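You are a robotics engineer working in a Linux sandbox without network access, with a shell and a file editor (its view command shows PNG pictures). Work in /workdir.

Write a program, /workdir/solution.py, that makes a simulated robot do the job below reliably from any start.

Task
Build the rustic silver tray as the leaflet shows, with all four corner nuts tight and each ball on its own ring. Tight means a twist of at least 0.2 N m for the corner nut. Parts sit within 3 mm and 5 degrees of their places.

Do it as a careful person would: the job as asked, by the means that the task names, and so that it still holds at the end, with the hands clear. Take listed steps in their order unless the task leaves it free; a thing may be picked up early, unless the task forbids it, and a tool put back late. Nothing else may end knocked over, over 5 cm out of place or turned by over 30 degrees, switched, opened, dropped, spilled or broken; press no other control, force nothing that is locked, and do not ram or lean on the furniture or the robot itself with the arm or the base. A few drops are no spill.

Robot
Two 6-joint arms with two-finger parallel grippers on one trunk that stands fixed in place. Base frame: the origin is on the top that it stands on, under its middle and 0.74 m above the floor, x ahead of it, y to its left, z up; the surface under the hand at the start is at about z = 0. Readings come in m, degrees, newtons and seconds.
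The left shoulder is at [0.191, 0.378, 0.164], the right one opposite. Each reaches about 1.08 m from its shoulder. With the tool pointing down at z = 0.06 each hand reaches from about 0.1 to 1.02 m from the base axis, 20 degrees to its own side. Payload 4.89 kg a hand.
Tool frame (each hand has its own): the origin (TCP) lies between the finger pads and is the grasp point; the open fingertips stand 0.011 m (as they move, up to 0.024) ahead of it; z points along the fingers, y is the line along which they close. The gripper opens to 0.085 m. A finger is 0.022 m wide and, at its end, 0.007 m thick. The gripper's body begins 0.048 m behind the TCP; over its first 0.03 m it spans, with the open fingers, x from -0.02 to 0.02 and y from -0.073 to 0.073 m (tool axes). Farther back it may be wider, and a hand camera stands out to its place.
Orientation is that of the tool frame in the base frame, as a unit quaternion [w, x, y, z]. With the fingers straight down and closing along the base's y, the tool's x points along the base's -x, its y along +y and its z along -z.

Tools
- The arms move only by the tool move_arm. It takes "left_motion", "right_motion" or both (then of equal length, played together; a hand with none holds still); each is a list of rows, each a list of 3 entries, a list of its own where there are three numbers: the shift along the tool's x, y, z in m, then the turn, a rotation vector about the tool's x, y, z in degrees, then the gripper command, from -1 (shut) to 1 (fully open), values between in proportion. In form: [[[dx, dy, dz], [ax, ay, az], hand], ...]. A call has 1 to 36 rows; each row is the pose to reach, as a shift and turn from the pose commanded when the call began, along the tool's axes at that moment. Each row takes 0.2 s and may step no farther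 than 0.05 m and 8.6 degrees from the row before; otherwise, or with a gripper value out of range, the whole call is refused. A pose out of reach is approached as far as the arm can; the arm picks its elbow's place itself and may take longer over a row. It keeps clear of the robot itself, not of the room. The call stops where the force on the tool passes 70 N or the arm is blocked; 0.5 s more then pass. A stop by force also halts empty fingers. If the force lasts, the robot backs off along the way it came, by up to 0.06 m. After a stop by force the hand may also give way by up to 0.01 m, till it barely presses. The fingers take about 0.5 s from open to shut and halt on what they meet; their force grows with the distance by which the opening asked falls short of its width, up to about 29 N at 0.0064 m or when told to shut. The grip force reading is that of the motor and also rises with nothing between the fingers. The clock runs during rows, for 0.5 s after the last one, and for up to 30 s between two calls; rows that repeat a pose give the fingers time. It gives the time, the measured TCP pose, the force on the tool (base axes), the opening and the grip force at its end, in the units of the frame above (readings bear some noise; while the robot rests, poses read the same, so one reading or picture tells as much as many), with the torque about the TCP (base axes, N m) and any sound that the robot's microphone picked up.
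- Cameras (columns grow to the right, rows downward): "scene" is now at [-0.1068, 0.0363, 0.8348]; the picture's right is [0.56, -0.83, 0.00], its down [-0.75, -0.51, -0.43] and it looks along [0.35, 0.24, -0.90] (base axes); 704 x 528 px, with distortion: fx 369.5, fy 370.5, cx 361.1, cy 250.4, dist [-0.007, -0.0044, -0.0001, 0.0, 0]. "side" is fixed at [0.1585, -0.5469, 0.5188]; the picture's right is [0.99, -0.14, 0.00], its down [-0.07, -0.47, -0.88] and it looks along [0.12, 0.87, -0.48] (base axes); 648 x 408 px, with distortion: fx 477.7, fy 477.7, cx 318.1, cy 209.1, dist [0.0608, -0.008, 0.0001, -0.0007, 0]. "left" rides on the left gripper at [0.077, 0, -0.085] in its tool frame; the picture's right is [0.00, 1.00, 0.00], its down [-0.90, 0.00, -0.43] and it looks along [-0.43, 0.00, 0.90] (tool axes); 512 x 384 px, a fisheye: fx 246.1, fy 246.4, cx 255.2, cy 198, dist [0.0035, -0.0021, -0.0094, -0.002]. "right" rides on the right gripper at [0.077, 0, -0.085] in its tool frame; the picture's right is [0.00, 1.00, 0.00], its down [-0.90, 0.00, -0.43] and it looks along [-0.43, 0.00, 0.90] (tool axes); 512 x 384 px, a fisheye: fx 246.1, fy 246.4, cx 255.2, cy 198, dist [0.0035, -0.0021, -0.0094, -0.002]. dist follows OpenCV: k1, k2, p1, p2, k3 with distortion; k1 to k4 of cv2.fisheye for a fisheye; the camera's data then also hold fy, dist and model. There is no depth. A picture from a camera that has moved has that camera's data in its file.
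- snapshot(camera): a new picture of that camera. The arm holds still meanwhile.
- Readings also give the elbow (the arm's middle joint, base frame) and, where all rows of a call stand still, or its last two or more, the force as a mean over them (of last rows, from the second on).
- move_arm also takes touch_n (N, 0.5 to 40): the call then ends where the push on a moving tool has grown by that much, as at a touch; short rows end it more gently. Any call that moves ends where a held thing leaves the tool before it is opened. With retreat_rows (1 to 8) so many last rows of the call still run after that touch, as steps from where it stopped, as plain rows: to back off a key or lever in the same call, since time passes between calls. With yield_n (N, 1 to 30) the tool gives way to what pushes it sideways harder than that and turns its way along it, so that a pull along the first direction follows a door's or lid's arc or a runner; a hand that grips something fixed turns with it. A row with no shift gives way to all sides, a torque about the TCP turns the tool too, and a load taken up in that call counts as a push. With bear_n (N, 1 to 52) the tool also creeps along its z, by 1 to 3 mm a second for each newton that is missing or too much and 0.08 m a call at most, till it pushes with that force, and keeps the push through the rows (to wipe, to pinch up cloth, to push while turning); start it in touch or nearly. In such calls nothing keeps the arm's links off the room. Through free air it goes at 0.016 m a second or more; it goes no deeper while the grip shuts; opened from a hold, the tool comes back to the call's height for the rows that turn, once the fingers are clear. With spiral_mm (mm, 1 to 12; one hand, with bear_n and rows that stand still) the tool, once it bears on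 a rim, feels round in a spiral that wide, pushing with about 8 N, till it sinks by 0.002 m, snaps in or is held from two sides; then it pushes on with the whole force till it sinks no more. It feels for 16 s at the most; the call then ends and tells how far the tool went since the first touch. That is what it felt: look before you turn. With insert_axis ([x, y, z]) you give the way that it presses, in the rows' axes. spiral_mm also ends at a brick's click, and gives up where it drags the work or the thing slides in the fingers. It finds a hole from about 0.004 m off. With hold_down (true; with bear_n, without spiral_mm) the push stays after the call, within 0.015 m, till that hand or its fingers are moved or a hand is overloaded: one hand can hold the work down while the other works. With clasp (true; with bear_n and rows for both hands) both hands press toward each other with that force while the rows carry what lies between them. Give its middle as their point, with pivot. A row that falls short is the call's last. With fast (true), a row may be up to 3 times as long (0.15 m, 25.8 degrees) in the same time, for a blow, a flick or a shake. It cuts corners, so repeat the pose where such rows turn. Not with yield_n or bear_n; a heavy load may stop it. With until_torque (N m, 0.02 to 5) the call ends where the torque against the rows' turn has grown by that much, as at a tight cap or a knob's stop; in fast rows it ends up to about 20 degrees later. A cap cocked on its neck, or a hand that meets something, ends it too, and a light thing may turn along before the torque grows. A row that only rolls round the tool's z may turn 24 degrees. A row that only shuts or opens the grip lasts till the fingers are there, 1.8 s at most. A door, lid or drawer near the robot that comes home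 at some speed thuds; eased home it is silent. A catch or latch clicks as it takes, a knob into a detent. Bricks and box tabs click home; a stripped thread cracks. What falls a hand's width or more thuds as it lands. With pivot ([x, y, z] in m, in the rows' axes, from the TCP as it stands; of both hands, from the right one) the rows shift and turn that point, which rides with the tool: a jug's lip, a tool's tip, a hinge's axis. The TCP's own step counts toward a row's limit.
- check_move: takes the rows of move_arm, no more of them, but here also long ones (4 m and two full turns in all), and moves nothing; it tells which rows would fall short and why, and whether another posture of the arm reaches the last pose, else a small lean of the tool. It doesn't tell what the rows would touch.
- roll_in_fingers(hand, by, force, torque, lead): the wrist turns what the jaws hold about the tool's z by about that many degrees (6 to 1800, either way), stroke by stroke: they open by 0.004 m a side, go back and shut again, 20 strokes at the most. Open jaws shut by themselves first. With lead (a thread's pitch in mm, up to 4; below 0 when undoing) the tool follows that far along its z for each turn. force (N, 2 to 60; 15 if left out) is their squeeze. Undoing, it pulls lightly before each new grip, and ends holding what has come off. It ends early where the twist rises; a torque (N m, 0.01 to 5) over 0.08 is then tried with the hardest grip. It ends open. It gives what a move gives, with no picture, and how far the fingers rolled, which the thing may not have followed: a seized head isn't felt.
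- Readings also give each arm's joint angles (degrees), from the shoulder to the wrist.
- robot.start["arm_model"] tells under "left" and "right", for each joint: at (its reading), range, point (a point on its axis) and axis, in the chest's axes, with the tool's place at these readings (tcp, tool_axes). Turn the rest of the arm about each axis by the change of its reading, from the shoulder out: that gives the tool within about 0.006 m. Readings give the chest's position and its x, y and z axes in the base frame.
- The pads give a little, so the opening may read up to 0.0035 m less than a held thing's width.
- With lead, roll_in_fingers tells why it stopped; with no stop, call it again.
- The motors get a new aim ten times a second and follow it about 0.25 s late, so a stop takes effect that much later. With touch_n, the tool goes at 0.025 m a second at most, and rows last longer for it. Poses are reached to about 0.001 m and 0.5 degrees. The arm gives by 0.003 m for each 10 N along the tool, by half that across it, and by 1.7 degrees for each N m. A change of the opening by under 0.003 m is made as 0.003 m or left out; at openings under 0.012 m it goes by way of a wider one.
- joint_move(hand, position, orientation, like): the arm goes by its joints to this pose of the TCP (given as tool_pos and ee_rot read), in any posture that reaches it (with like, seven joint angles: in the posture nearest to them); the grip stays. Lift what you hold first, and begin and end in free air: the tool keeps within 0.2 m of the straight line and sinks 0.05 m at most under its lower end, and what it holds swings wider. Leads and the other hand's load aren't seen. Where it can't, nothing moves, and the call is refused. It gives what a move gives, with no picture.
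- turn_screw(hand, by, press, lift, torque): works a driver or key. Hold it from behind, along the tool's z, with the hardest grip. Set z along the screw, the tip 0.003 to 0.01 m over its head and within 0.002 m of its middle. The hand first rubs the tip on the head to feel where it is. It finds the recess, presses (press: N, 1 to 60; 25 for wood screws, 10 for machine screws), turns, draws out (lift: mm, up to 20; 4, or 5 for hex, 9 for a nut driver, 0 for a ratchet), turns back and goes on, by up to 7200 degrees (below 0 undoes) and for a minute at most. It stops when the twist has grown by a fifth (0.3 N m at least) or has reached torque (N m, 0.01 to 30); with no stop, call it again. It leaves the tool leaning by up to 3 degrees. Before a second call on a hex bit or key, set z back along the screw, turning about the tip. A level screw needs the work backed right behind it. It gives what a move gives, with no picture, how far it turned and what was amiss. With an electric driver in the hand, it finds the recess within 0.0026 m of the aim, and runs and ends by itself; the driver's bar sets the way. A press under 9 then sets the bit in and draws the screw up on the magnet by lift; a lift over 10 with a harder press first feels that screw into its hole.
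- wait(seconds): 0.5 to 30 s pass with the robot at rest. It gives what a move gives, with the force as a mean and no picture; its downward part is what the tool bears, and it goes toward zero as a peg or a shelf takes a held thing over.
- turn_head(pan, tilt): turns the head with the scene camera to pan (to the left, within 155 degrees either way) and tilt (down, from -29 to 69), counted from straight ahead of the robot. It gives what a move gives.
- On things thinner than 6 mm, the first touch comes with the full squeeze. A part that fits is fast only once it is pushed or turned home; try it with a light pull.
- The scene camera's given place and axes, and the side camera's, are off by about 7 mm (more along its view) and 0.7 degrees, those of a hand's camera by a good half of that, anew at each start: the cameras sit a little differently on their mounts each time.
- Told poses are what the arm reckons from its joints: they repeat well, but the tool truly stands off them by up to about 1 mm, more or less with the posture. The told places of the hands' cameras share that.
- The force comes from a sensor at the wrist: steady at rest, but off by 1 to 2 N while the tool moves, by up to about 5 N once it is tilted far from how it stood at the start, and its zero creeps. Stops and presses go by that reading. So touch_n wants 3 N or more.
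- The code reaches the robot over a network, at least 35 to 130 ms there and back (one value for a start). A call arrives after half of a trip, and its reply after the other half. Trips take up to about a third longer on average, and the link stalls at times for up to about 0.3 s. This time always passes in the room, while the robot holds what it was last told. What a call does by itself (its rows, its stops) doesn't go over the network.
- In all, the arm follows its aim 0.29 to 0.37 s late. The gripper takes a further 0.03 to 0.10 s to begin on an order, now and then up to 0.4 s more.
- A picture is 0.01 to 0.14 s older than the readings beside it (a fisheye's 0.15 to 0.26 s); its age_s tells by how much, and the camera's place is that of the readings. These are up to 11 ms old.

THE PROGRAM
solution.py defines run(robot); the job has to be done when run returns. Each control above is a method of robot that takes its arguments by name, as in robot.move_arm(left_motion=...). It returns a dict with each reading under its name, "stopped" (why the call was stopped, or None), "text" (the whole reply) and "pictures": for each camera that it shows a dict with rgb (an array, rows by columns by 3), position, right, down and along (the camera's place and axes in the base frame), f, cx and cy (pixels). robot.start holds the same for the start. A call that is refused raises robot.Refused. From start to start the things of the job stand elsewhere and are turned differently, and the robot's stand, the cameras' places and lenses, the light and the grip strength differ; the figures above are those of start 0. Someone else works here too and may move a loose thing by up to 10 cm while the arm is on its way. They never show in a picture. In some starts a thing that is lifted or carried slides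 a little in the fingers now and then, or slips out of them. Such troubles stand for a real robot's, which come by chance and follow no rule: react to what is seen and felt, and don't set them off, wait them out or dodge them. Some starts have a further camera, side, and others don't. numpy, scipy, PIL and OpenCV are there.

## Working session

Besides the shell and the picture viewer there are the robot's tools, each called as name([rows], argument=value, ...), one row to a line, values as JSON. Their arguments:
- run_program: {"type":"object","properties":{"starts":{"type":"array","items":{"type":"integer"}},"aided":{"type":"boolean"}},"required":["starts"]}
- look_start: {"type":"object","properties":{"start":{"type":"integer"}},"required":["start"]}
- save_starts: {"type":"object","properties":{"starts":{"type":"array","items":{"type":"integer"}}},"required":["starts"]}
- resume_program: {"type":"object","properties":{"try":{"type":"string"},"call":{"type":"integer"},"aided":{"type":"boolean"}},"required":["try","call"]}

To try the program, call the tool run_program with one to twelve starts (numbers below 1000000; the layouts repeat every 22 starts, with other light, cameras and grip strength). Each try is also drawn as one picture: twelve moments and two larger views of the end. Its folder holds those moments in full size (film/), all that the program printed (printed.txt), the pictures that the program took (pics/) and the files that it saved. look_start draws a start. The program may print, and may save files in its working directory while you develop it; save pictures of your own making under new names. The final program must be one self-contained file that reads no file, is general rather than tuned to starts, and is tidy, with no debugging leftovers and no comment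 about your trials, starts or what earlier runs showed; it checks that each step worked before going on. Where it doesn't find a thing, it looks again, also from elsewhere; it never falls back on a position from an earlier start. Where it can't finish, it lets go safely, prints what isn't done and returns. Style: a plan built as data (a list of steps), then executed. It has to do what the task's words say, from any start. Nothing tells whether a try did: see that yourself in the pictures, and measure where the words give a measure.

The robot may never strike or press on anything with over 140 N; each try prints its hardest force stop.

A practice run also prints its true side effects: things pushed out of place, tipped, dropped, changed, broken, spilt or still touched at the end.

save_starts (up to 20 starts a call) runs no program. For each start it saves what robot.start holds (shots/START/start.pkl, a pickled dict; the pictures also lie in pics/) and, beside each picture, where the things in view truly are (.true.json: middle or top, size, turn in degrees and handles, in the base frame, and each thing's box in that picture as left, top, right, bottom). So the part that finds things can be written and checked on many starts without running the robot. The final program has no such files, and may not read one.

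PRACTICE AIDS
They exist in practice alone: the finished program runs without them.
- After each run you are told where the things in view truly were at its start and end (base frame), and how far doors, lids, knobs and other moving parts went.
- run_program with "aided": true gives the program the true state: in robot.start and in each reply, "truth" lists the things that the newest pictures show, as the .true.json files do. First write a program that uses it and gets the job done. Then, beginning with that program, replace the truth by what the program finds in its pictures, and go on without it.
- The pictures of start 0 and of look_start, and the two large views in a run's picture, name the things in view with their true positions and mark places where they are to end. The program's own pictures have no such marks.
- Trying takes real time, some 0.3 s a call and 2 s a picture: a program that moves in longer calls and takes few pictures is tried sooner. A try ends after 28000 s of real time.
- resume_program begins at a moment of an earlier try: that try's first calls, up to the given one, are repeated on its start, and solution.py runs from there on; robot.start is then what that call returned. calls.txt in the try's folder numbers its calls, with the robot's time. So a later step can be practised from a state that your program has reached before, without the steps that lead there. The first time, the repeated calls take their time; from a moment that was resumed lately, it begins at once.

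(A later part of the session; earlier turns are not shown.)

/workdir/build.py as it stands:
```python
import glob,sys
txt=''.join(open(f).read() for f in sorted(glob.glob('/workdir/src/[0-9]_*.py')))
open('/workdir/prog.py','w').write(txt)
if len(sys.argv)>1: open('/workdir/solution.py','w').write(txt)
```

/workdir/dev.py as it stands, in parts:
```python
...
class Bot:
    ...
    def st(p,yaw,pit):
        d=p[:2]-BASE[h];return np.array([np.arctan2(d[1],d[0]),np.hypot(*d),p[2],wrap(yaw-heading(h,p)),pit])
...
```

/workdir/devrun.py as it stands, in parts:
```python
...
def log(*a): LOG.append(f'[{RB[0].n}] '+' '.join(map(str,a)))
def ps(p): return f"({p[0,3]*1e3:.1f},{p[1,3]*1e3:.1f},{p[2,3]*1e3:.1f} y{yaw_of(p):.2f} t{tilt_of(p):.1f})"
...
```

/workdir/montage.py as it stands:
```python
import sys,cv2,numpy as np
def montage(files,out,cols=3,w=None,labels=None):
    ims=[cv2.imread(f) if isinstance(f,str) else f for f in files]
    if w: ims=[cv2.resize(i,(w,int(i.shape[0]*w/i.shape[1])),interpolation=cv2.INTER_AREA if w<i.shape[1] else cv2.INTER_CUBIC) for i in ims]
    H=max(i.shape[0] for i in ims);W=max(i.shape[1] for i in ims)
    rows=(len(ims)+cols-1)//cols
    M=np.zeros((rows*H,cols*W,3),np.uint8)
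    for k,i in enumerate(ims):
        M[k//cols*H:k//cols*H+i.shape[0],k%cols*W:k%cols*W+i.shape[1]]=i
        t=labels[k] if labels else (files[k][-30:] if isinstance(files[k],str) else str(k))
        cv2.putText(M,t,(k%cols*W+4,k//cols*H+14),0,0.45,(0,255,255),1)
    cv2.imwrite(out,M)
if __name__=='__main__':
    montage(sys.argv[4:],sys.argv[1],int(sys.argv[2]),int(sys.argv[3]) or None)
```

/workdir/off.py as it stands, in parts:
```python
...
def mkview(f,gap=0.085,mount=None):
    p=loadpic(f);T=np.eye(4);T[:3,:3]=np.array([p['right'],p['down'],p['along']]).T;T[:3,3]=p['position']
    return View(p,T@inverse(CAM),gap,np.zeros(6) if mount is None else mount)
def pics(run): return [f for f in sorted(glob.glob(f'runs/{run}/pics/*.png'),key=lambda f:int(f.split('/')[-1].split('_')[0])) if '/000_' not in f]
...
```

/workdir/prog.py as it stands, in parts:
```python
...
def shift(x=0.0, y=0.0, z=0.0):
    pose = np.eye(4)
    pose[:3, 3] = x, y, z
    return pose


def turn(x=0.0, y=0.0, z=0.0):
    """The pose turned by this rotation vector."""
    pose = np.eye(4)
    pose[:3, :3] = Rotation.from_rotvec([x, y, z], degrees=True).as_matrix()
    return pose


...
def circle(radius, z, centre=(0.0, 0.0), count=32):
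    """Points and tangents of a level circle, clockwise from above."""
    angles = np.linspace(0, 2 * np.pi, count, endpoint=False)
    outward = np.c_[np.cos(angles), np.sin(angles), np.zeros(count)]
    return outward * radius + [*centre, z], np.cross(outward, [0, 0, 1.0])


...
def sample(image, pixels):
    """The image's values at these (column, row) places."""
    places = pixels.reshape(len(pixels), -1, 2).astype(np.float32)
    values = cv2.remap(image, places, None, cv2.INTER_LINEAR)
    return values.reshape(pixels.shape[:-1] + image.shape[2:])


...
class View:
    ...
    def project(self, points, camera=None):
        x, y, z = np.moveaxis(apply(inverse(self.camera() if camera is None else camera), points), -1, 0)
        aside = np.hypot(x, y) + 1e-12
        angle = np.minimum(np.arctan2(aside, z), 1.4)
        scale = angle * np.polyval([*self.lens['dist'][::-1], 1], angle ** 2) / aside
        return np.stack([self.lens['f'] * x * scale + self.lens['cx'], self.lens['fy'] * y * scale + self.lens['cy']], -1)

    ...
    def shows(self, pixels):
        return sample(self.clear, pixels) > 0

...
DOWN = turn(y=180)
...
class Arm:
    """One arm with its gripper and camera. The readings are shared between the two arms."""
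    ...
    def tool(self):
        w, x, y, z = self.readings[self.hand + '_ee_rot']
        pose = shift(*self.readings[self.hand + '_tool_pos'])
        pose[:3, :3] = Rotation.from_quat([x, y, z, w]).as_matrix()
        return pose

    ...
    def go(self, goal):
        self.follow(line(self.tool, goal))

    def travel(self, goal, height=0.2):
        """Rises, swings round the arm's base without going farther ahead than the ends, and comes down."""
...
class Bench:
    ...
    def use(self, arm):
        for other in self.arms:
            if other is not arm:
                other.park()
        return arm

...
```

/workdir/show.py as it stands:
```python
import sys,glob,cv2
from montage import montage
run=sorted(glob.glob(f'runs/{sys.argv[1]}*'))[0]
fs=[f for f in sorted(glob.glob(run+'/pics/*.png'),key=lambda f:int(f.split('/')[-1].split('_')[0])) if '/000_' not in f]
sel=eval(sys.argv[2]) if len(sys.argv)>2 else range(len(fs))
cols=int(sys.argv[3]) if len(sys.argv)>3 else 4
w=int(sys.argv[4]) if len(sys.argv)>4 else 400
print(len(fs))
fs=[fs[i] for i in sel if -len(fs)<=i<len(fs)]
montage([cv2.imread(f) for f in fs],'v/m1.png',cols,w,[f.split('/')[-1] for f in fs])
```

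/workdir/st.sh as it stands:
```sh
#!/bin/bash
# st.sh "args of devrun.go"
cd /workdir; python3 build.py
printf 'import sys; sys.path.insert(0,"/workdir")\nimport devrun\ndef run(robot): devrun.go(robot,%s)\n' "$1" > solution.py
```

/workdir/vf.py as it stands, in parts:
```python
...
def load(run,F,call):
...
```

```bash
cd /workdir && cat > lg.sh <<'EOF'
#!/bin/bash
# lg.sh RUN [from-regex]
sed -n "/${2:-.}/,\$p" /workdir/runs/$1*/log.txt | grep -v "track True" | sed 's/stopped in row.*(\(left\|right\) hand)[^[]*//; s/stopped in row [0-9]* //' | cut -c1-${3:-165}
EOF
chmod +x lg.sh; ./lg.sh 020 | grep -v "## done"
```

```text
[252] == step 10 cap nut 1 clock 548.6 real 0
[252] choose cap nut left cost 4.86 (401.8,31.3,7.4 y-0.00 t0.0) tool (401.8,31.3,34.9 y15.00 t0.0) -> (464.5,353.3,87.1 y88.85 t0.0)
[259]   examine True (401.3,31.9,8.4 y-0.00 t0.0) 0.61
[264]   held [-0.96  1.15 27.42  0.    0.    0.  ] 0.62 gap 0.0268
[266]   held [-1.12  1.15 27.42  0.    0.    0.  ] 0.60 gap 0.0268
[271]   held [-1.26  1.15 27.42  0.    0.    0.  ] 0.47 gap 0.0268
[271]   misfit 0.45 line_up 0.47 [-0.39 -0.23 15.83 -0.08  0.24  0.11]
[272]   touch (465.2,352.2,94.9 y88.70 t0.4) dz 10.0
[272]   pressed 7.0 [ 0.4 -0.5  1.9] 
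[312]   torque stop 0.14 [0.09, 0.06, -0.29] [0.01, 0.1, -0.02]
[312] ## snug after 2090
[314]   torque stop 0.22 [0.01, 0.05, -0.18] [0.02, 0.07, -0.02]
[315]   screwed held z 60.0 grip 38.9 F[1.3 0.3 0.9] M[ 0.08 -0.05  0.36] gap 0.0265
[318]   misfit 0.96 confirm 0.61 [-0.95  0.03  0.    0.    0.   -0.  ]
[318] == step 11 cap nut 2 clock 708.4 real 159
[318] choose cap nut right cost 5.80 (353.8,27.7,7.6 y-0.00 t0.0) tool (353.8,27.7,35.1 y-45.00 t0.0) -> (214.0,362.5,87.6 y88.00 t0.0)
[324]   examine True (354.6,27.4,7.8 y-0.00 t0.0) 0.61
[329]   held [-1.06  0.78 26.74 -0.   -0.    0.  ] 0.69 gap 0.0268
[331]   held [-0.43  0.78 26.74 -0.   -0.    0.  ] 0.34 gap 0.0268
[333]   held [-0.31  0.78 26.74 -0.   -0.    0.  ] 0.46 gap 0.0268
[333]   misfit 0.65 line_up 0.46 [ 0.31  0.57 17.23 -0.16 -0.   -0.21]
[337]   held [-0.39  0.78 26.74 -0.   -0.    0.  ] 0.44 gap 0.0268
[337]   misfit 0.28 line_up 0.44 [ 0.28  0.06 16.91 -0.16 -0.   -0.21]
[338]   touch (214.5,360.9,93.5 y88.06 t0.2) dz 9.7
[338]   pressed 6.7 [ 0.3  0.  -4.3] 
[486]   torque stop 0.14 [0.02, 0.11, -0.02] [-0.03, -0.02, -0.2]
[486] ## snug after 2190
[488]   torque stop 0.22 [0.0, 0.1, -0.02] [-0.05, 0.22, -0.23]
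[489]   screwed held z 60.3 grip 38.8 F[0.5 0.2 0.3] M[-0.03  0.07  0.2 ] gap 0.0268
[492]   misfit 0.81 confirm 0.50 [ 0.64 -0.51  0.    0.    0.    0.  ]
[492] == step 12 cap nut 3 clock 1036.2 real 415
[492] choose cap nut left cost 4.50 (178.4,37.9,7.6 y-0.00 t0.0) tool (178.4,37.9,35.0 y-0.00 t0.0) -> (211.0,210.9,87.3 y-91.25 t0.0)
[500]   examine True (180.6,39.0,8.7 y-0.00 t0.0) 0.69
[505]   held [ 0.01  0.99 27.81 -0.   -0.   -0.  ] 0.53 gap 0.0268
[507]   held [ 1.21  0.99 27.81 -0.    0.    0.  ] 0.52 gap 0.0268
[509]   held [ 1.01  0.99 27.81 -0.    0.   -0.  ] 0.52 gap 0.0268
[509]   misfit 0.62 line_up 0.52 [-0.58  0.23 16.88  0.49 -0.02  0.09]
[512]   held [ 1.01  0.99 27.81 -0.   -0.    0.  ] 0.52 gap 0.0268
[512]   misfit 0.31 line_up 0.52 [-0.03 -0.31 17.16  0.15 -0.33  0.33]
[513]   touch (210.2,169.1,95.7 y-84.16 t0.3) dz 10.0
[513]   pressed 7.0 [ 0.1 -0.1  1.3] 
[637]   torque stop 0.14 [0.05, -0.02, -0.19] [-0.01, 0.02, -0.03]
[637] ## snug after 2135
[639]   torque stop 0.22 [0.0, 0.13, -0.21] [0.0, 0.01, -0.04]
[640]   screwed held z 60.6 grip 38.5 F[-0.4 -0.3  1. ] M[ 0.01 -0.01  0.28] gap 0.0268
[643]   misfit 1.71 confirm 0.62 [ 1.46 -0.9   0.    0.    0.   -0.  ]
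[643] == step 13 cap nut 4 clock 1332.4 real 640
[643] choose cap nut left cost 4.98 (262.9,17.9,7.4 y-0.00 t0.0) tool (262.9,17.9,34.9 y-0.00 t0.0) -> (460.5,194.4,88.2 y-84.91 t0.0)
[647]   examine True (263.7,19.6,8.3 y-0.00 t0.0) 0.61
[652]   held [-0.69  1.17 27.39  0.    0.    0.  ] 0.56 gap 0.0265
[654]   held [ 0.2   1.17 27.39 -0.    0.   -0.  ] 0.59 gap 0.0265
[658]   held [ 0.69  1.17 27.39 -0.   -0.   -0.  ] 0.59 gap 0.0265
[658]   misfit 0.82 line_up 0.59 [ 0.67  0.48 17.52 -0.01 -0.32  0.4 ]
[661]   held [ 0.27  1.17 27.39 -0.   -0.   -0.  ] 0.58 gap 0.0265
[661]   misfit 0.70 line_up 0.58 [-0.65 -0.25 16.33  0.39 -0.26 -0.15]
[663]   held [ 0.01  1.17 27.39 -0.   -0.   -0.  ] 0.58 gap 0.0265
[663]   misfit 0.19 line_up 0.58 [ 0.11 -0.16 17.04 -0.24  0.09  0.32]
[664]   touch (459.5,194.8,94.8 y-84.49 t0.4) dz 9.7
[664]   pressed 6.7 [ 0.5 -0.3  1.9] 
[774]   torque stop 0.14 [0.04, 0.13, -0.3] [0.03, -0.02, -0.04]
[774] ## snug after 2160
[776]   torque stop 0.22 [0.03, 0.14, -0.19] [0.02, -0.01, -0.03]
[777]   screwed held z 60.4 grip 38.1 F[ 0.8 -0.3  1.8] M[0.07 0.17 0.18] gap 0.0265
[780]   misfit 1.43 confirm 0.63 [ 0.07 -1.43  0.    0.    0.    0.  ]
[780] == step 14 ring 1 clock 1580.7 real 857
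[780] choose ring right cost 1.92 (372.4,-28.6,7.7 y-0.00 t0.0) tool (372.4,-28.6,34.1 y-0.00 t0.0) -> (246.5,261.9,38.8 y-174.46 t0.0)
[787]   examine True (372.5,-29.3,9.0 y-0.00 t0.0) 0.66
[792]   held [-1.04  0.72 26.14  0.    0.   -0.  ] 0.54 gap 0.038
[794]   held [-0.68  0.72 26.14  0.    0.    0.  ] 0.59 gap 0.038
[796]   held [-1.09  0.72 26.14  0.    0.    0.  ] 0.61 gap 0.038
[796]   misfit 0.34 line_up 0.61 [ 0.23  0.26 64.96 -0.23 -0.1  -0.04]
[798]   touch (247.8,261.7,38.8 y-174.27 t0.3) dz 3.5
[798]   pressed 0.5 [-0.6 -0.5  0.3] 
[801]   misfit 1.28 confirm 0.79 [0.92 0.88 0.   0.   0.   0.  ]
[801] == step 15 ring 2 clock 1633.5 real 883
[801] choose ring left cost 0.94 (299.5,-28.6,7.3 y-0.00 t0.0) tool (299.5,-28.6,33.6 y45.00 t0.0) -> (304.5,233.5,38.2 y110.72 t0.0)
[809]   examine True (299.9,-29.5,8.2 y-0.00 t0.0) 0.83
[814]   held [-0.6   0.69 26.81  0.    0.    0.  ] 0.66 gap 0.038
[816]   held [-1.12  0.69 26.81  0.   -0.    0.  ] 0.62 gap 0.038
[818]   held [-0.66  0.69 26.81  0.   -0.    0.  ] 0.57 gap 0.038
[818]   misfit 0.52 line_up 0.57 [ 0.51  0.08 64.74  0.23 -0.12  0.23]
[820]   touch (305.4,233.7,41.7 y110.36 t0.3) dz 5.8
[820]   pressed 2.8 [ 0.  -0.5  1.1] 
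[823]   misfit 1.54 confirm 0.85 [ 1.42  0.58  0.    0.    0.   -0.  ]
[823] == step 16 ring 3 clock 1685.9 real 910
[823] choose ring left cost 0.98 (226.2,-28.8,6.9 y-0.00 t0.0) tool (226.2,-28.8,33.2 y-75.00 t0.0) -> (354.8,281.4,37.8 y-84.77 t0.0)
[827]   examine True (227.1,-29.4,9.1 y-0.00 t0.0) 0.78
[832]   held [ 0.21  0.69 25.78 -0.   -0.    0.  ] 0.65 gap 0.038
[834]   held [-0.04  0.69 25.78 -0.   -0.    0.  ] 0.61 gap 0.038
[836]   held [-0.66  0.69 25.78  0.   -0.    0.  ] 0.60 gap 0.038
[836]   misfit 0.37 line_up 0.60 [-0.16  0.33 64.32  0.32 -0.18 -0.41]
[838]   touch (354.2,280.8,39.0 y-85.06 t0.4) dz 4.9
[838]   pressed 1.9 [ 1.3 -1.   2.3] 
[841]   misfit 0.20 confirm 0.88 [ 0.18  0.07  0.    0.    0.   -0.  ]
[841] == step 17 ring 4 clock 1716.8 real 928
[841] choose ring left cost 2.88 (445.7,-29.2,7.3 y-0.00 t0.0) tool (445.7,-29.2,33.6 y15.00 t0.0) -> (412.7,252.8,37.7 y5.25 t0.0)
[845]   examine True (446.0,-28.7,8.0 y-0.00 t0.0) 0.77
[853]   held [-0.03  1.06 26.35 -0.    0.    0.  ] 0.64 gap 0.038
[855]   held [ 0.02  1.06 26.35 -0.    0.    0.  ] 0.62 gap 0.038
[857]   held [ 0.28  1.06 26.35  0.   -0.    0.  ] 0.51 gap 0.038
[857]   misfit 0.55 line_up 0.51 [ 0.54  0.12 65.33  0.1  -0.23 -0.33]
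[862]   touch (413.0,253.0,37.9 y5.27 t0.1) dz 4.1
[862]   pressed 1.1 [ 0.6 -0.8  2.5] 
[865]   misfit 0.64 confirm 0.82 [ 0.64 -0.04  0.    0.    0.    0.  ]
[865] == step 18 white ball clock 1759.8 real 958
[865] choose white ball left cost 1.71 (207.6,-92.5,9.3 y-0.00 t0.0) tool (207.6,-92.5,42.4 y-0.00 t0.0) -> (247.2,261.3,53.3 y-174.10 t0.0)
[869]   examine True (209.1,-93.7,11.0 y-0.00 t0.0) 0.98
[874]   held [-0.41  1.12 33.83 -0.    0.   -0.  ] 0.72 gap 0.0455
[876]   held [ 0.45  1.12 33.83 -0.   -0.   -0.  ] 0.60 gap 0.0455
[878]   held [ 0.18  1.12 33.83 -0.   -0.   -0.  ] 0.42 gap 0.0455
[878]   misfit 0.59 line_up 0.42 [ 0.09 -0.58 53.94 -0.23 -0.1  -0.32]
[880]   touch (247.0,262.5,56.6 y-174.96 t0.3) dz 4.3
[880]   pressed 1.3 [ 0.2 -1.6  2.4] 
[883]   misfit 0.67 confirm 0.81 [-0.65  0.16  0.    0.    0.   -0.  ]
[883] == step 19 large silver ball clock 1792.8 real 977
[883] choose large silver ball left cost 0.78 (281.3,-94.7,7.1 y-0.00 t0.0) tool (281.3,-94.7,43.4 y-0.00 t0.0) -> (306.1,233.4,57.9 y-54.05 t0.0)
```

```bash
cd /workdir && grep "track" runs/020_start16/log.txt | sed -n '3,14p'; sed -n '490,508p' runs/020_start16/calls.txt | tr '\n' ';'; python3 vf.py 020 "[492,498,500,505,507,883]" 3 512
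```

```text
[318]   track True 1 (336.3,283.2,0.1 y-2.00 t0.0) 0.93
[331]   track True 1 (337.0,282.7,-0.1 y-1.72 t0.0) 0.93
[333]   track True 2 (336.9,282.8,0.0 y-1.74 t0.0) 0.91
[337]   track True 2 (336.9,282.8,0.1 y-1.74 t0.0) 0.91
[492]   track True 1 (337.6,283.2,-0.1 y-1.25 t0.0) 0.91
[507]   track True 1 (327.6,257.5,0.4 y5.52 t0.0) 0.94
[509]   track True 2 (327.8,257.4,0.9 y5.51 t0.0) 0.91
[512]   track True 2 (327.6,257.5,0.9 y5.51 t0.0) 0.92
[643]   track True 1 (329.4,258.0,0.7 y5.09 t0.0) 0.94
[654]   track True 1 (328.9,258.5,0.4 y5.11 t0.0) 0.93
[658]   track True 2 (328.9,258.5,0.5 y5.11 t0.0) 0.93
[661]   track True 2 (329.0,258.5,0.6 y5.10 t0.0) 0.93
490 1034.2 s move_arm;491 1036.2 s move_arm;492 1036.3 s snapshot;493 1044.8 s move_arm;494 1052.8 s move_arm;495 1054.0 s move_arm;496 1062.0 s move_arm;497 1064.1 s move_arm;498 1064.2 s snapshot;499 1066.1 s move_arm;500 1066.2 s snapshot;501 1068.5 s move_arm;502 1071.0 s move_arm;503 1072.6 s move_arm;504 1074.3 s move_arm;505 1074.5 s snapshot;506 1078.9 s move_arm;507 1079.0 s snapshot;508 1082.8 s move_arm;
```

View /workdir/v/m1.png

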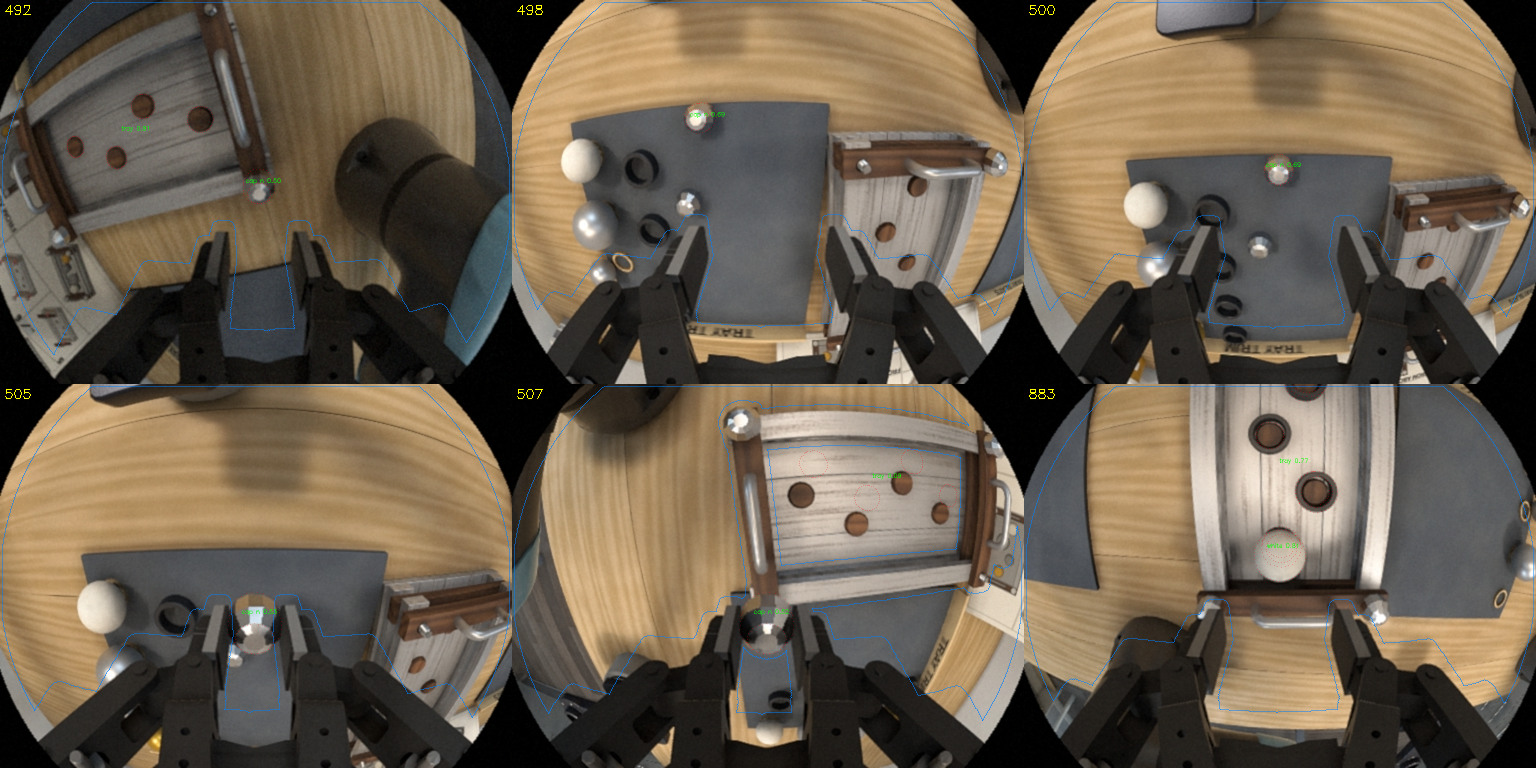

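```bash
cd /workdir && cat > solution.py <<'EOF'
import sys; sys.path.insert(0,"/workdir")
import devrun
from prog import *
def hook(b):
    old=Arm.play;n=[0]
    def play(self,path,openings=None,**k):
        for i in range(0,len(path),7):
            old(self,path[i:i+7],**k);self.robot.snapshot(camera='scene');n[0]+=1
            devrun.log(n[0],self.hand,devrun.ps(self.tool),self.force,self.readings[self.hand+'_joint angles'])
    Arm.play=play
    L=b.arms[0];b.use(L);L.travel(shift(.178,.038,.15)@DOWN)
def run(robot): devrun.go(robot,resume=('020',12),stop=12,hook=hook)
EOF
```

```text
(no output)
```

resume_program(try="020_start16", call=492)

```text
start 16: the program ran to its end; ended at 1079 s after 36 calls; force stops 0; side effects: none; picture: runs/021_start16/film.png
truly, at the start (base frame, m): plank floor middle [0.299, 0.356, 0.035], turned 10.0 degrees; long slat middle [0.318, 0.53, 0.014], turned 0.0 degrees; long slat middle [0.318, 0.576, 0.014], turned 0.0 degrees; long slat middle [0.318, 0.622, 0.014], turned 0.0 degrees; long slat middle [0.318, 0.668, 0.014], turned 0.0 degrees; short slat middle [0.303, 0.714, 0.014], turned 0.0 degrees; short slat middle [0.298, 0.787, 0.014], turned -166.0 degrees; tray handle middle [0.303, 0.132, 0.03], turned 0.0 degrees; tray handle middle [0.303, 0.082, 0.03], turned 0.0 degrees; ball ring middle [0.226, -0.029, 0.016], turned -90.0 degrees; white plastered ball middle [0.208, -0.093, 0.033], turned -90.0 degrees; ball ring middle [0.299, -0.029, 0.016], turned -90.0 degrees; large silver ball middle [0.281, -0.093, 0.039], turned -90.0 degrees; ball ring middle [0.372, -0.029, 0.016], turned -90.0 degrees; small silver ball middle [0.365, -0.125, 0.028], turned -115.0 degrees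; ball ring middle [0.445, -0.029, 0.016], turned -90.0 degrees
truly, at the end (base frame, m): plank floor middle [0.327, 0.256, 0.035], turned 5.0 degrees; long slat middle [0.334, 0.182, 0.042], turned -175.0 degrees; long slat middle [0.32, 0.331, 0.042], turned 5.0 degrees; long slat middle [0.334, 0.182, 0.018], turned 5.0 degrees; long slat middle [0.32, 0.331, 0.018], turned 5.0 degrees; short slat middle [0.451, 0.268, 0.03], turned -85.0 degrees; short slat middle [0.203, 0.245, 0.03], turned 95.0 degrees; tray handle middle [0.451, 0.268, 0.07], turned -85.0 degrees; tray handle middle [0.203, 0.245, 0.07], turned -85.0 degrees; ball ring middle [0.226, -0.03, 0.016], turned -90.0 degrees; white plastered ball middle [0.208, -0.094, 0.033], turned -90.0 degrees; ball ring middle [0.299, -0.03, 0.016], turned -90.0 degrees; large silver ball middle [0.281, -0.094, 0.039], turned -90.0 degrees; ball ring middle [0.372, -0.03, 0.016], turned -90.0 degrees; small silver ball middle [0.365, -0.125, 0.028], turned -115.0 degrees; ball ring middle [0.445, -0.029, 0.016], turned -90.0 degrees
real 25
```

```bash
cd /workdir && cat runs/021*/log.txt | cut -c1-150; python3 show.py 021 "[7,9,10,11,12,13,14,15]" 4 380
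```

```text
[494] 1 right (312.3,323.6,300.0 y66.43 t0.3) [-0.1  0.3  0.2] [61.4, 42.5, 0.0, 38.0, 80.4, 89.7, -5.1]
[496] 2 right (390.5,170.2,299.7 y54.41 t0.4) [0.3 0.  0.5] [49.3, 23.5, 0.0, 68.4, 92.2, 89.9, -5.1]
[498] 3 right (389.6,-49.0,301.5 y36.98 t0.3) [-0.2  0.4  0.5] [32.7, -1.5, 0.0, 98.1, 96.4, 90.0, -4.3]
[500] 4 right (389.8,-302.0,299.6 y1.26 t0.2) [0.1 0.2 0.2] [-2.9, -23.3, 0.0, 115.1, 91.8, 89.8, -4.2]
[502] 5 right (390.8,-554.7,300.8 y-41.37 t0.2) [0.1 0.2 0.8] [-44.3, -22.2, 0.0, 114.3, 92.1, 89.9, -2.9]
[504] 6 right (390.5,-798.6,300.2 y-61.85 t0.4) [ 0.2 -0.2  0.3] [-64.2, -0.6, 0.0, 97.5, 97.0, 90.3, -2.3]
[506] 7 right (283.7,-968.7,299.6 y-78.97 t0.5) [0.1 0.1 0.4] [-81.1, 11.8, 0.0, 83.8, 95.5, 89.5, -2.1]
[508] 8 right (13.4,-974.1,301.1 y-107.57 t0.1) [ 0.2 -0.1  0.5] [-108.7, 6.7, 0.0, 89.6, 96.4, 90.1, -1.1]
[510] 9 right (-210.9,-862.7,300.1 y-135.59 t0.1) [ 0.4 -0.4  0.4] [-136.5, 1.6, 0.0, 95.3, 96.9, 89.9, -0.8]
[512] 10 right (-349.4,-675.1,299.8 y-164.37 t0.3) [-0.2 -0.2  0.3] [-164.3, -3.6, 0.0, 100.4, 96.9, 89.8, 0.0]
[514] 11 right (-355.2,-659.8,300.4 y-165.99 t0.1) [-0.1  0.   0.4] [-166.2, -4.0, 0.0, 100.6, 96.7, 90.0, -0.2]
[516] 12 left (-203.3,808.5,290.0 y147.12 t0.0) [-0.2 -0.3  0.6] [-140.7, -5.2, 0.0, 103.3, 98.1, 90.0, 6.3]
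[518] 13 left (9.4,875.9,277.1 y125.90 t0.4) [-0.4 -0.5  0.4] [-113.4, -6.7, 0.0, 106.6, 100.4, 90.0, 12.6]
[520] 14 left (301.6,793.6,259.3 y96.65 t0.6) [ 0.2 -0.1  0.4] [-74.6, -8.2, 0.0, 110.6, 102.9, 90.1, 22.0]
[522] 15 left (389.8,553.4,245.1 y74.79 t0.4) [0.4 0.1 0.4] [-44.4, -21.7, 0.0, 122.3, 100.9, 89.7, 30.4]
[524] 16 left (389.5,282.7,224.4 y40.39 t0.2) [0.1 0.2 0.4] [0.7, -20.5, 0.0, 124.6, 104.1, 90.2, 41.1]
[526] 17 left (251.9,64.0,205.5 y8.72 t0.3) [ 0.7 -0.2  0.2] [42.3, -12.0, 0.0, 121.8, 110.1, 90.0, 51.0]
[528] 18 left (177.8,38.7,150.6 y-0.34 t0.4) [ 0.4 -0.5  0.8] [53.0, -9.1, 0.0, 128.3, 119.4, 89.7, 52.7]
19
```

View /workdir/v/m1.png

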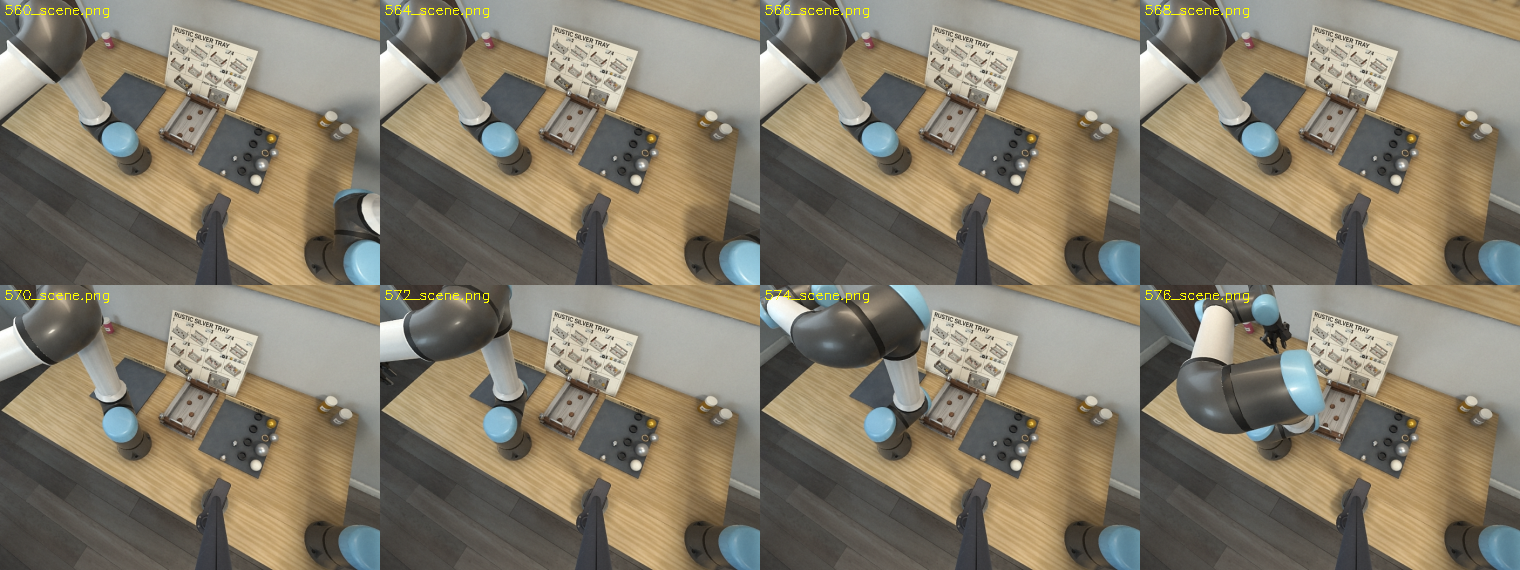

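```bash
cd /workdir && python3 - <<'EOF'
import cv2,glob
from montage import montage
fs=[f'runs/021_start16/pics/{n}_scene.png' for n in (570,572,574,576,578,580,582)]
import os
fs=[f for f in fs if os.path.exists(f)]
ims=[cv2.imread(f)[150:340,170:430] for f in fs]
montage(ims,'v/m1.png',4,380,[f[-13:] for f in fs])
import pickle
d=pickle.load(open('shots/16/start.pkl','rb'))
print(d['arm_model']['left'])
EOF
```

```text
{'at': [-32.51, -21.08, 0.0, 121.2, 100.14, 90.0, -32.5], 'range': [[-170.0, 170.0], [-95.0, 112.0], [0.0, 0.0], [2.0, 164.0], [-66.0, 273.0], [-170.0, 170.0], [-175.0, 175.0]], 'point': [[0.06, 0.42, 0.0], [0.1342, 0.3036, 0.0], [0.1342, 0.3036, 0.0], [-0.0651, 0.3319, 0.3966], [0.2603, 0.5394, 0.3277], [0.3285, 0.4323, 0.3277], [0.4129, 0.486, 0.2278]], 'axis': [[0.0, 0.0, -1.0], [-0.5375, 0.8433, 0.0], [0.0, 0.0, 0.0], [-0.5375, 0.8433, 0.0], [0.5375, -0.8433, 0.0], [0.8433, 0.5375, 0.0004], [-0.0003, -0.0002, 1.0]], 'slides': [False, False, False, False, False, False, False], 'tcp': [0.4129, 0.4861, 0.0857], 'tool_axes': [[-1.0, -0.0002, -0.0003], [-0.0002, 1.0, 0.0002], [0.0003, 0.0002, -1.0]]}
```

View /workdir/v/m1.png

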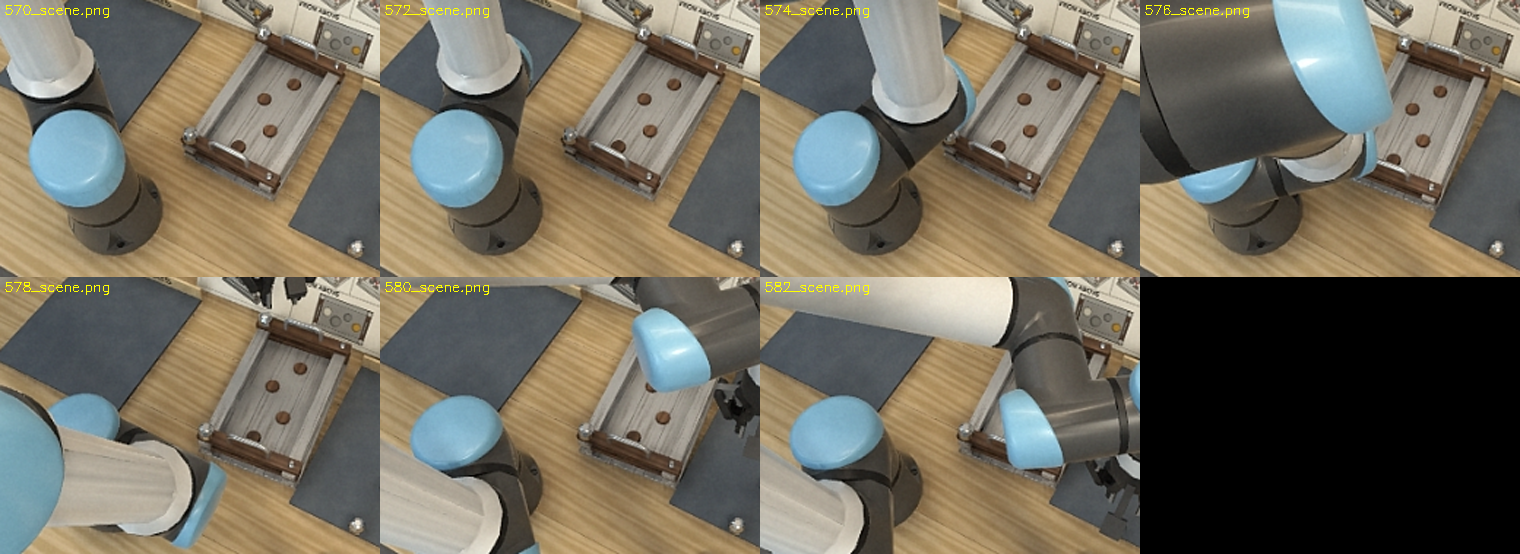

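```bash
cd /workdir
cat > t7.py <<'EOF'
from off import *
ims=[];labs=[]
for r in sorted(glob.glob('runs/008_*')):
    fs=pics(r[5:]);vs=[mkview(f) for f in fs]
    vs=[v for v in vs if v.tool[2,3]>.27]
    X,Y=np.meshgrid(np.arange(.62,-.05,-.004),np.arange(.95,-.95,-.004),indexing='ij')
    G=np.dstack([X,Y,0*X+.004]);im=np.zeros(X.shape+(3,),np.uint8);best=np.full(X.shape,9.)
    for v in vs:
        px=v.project(G);d=abs(Y-v.tool[1,3])+~v.shows(px)*9
        m=d<best;im[m]=sample(v.lens['rgb'],px)[m][:,::-1];best=np.minimum(best,d)
    for s in(1,-1):
        for rr in(.19,.23): cv2.circle(im,(int((.95-.42*s)/.004),int((.62-.06)/.004)),int(rr/.004),(0,0,255),1)
    ims.append(im);labs.append(r[9:])
montage(ims,'v/m1.png',3,500,labs)
EOF
python3 t7.py
```

```text
(no output)
```

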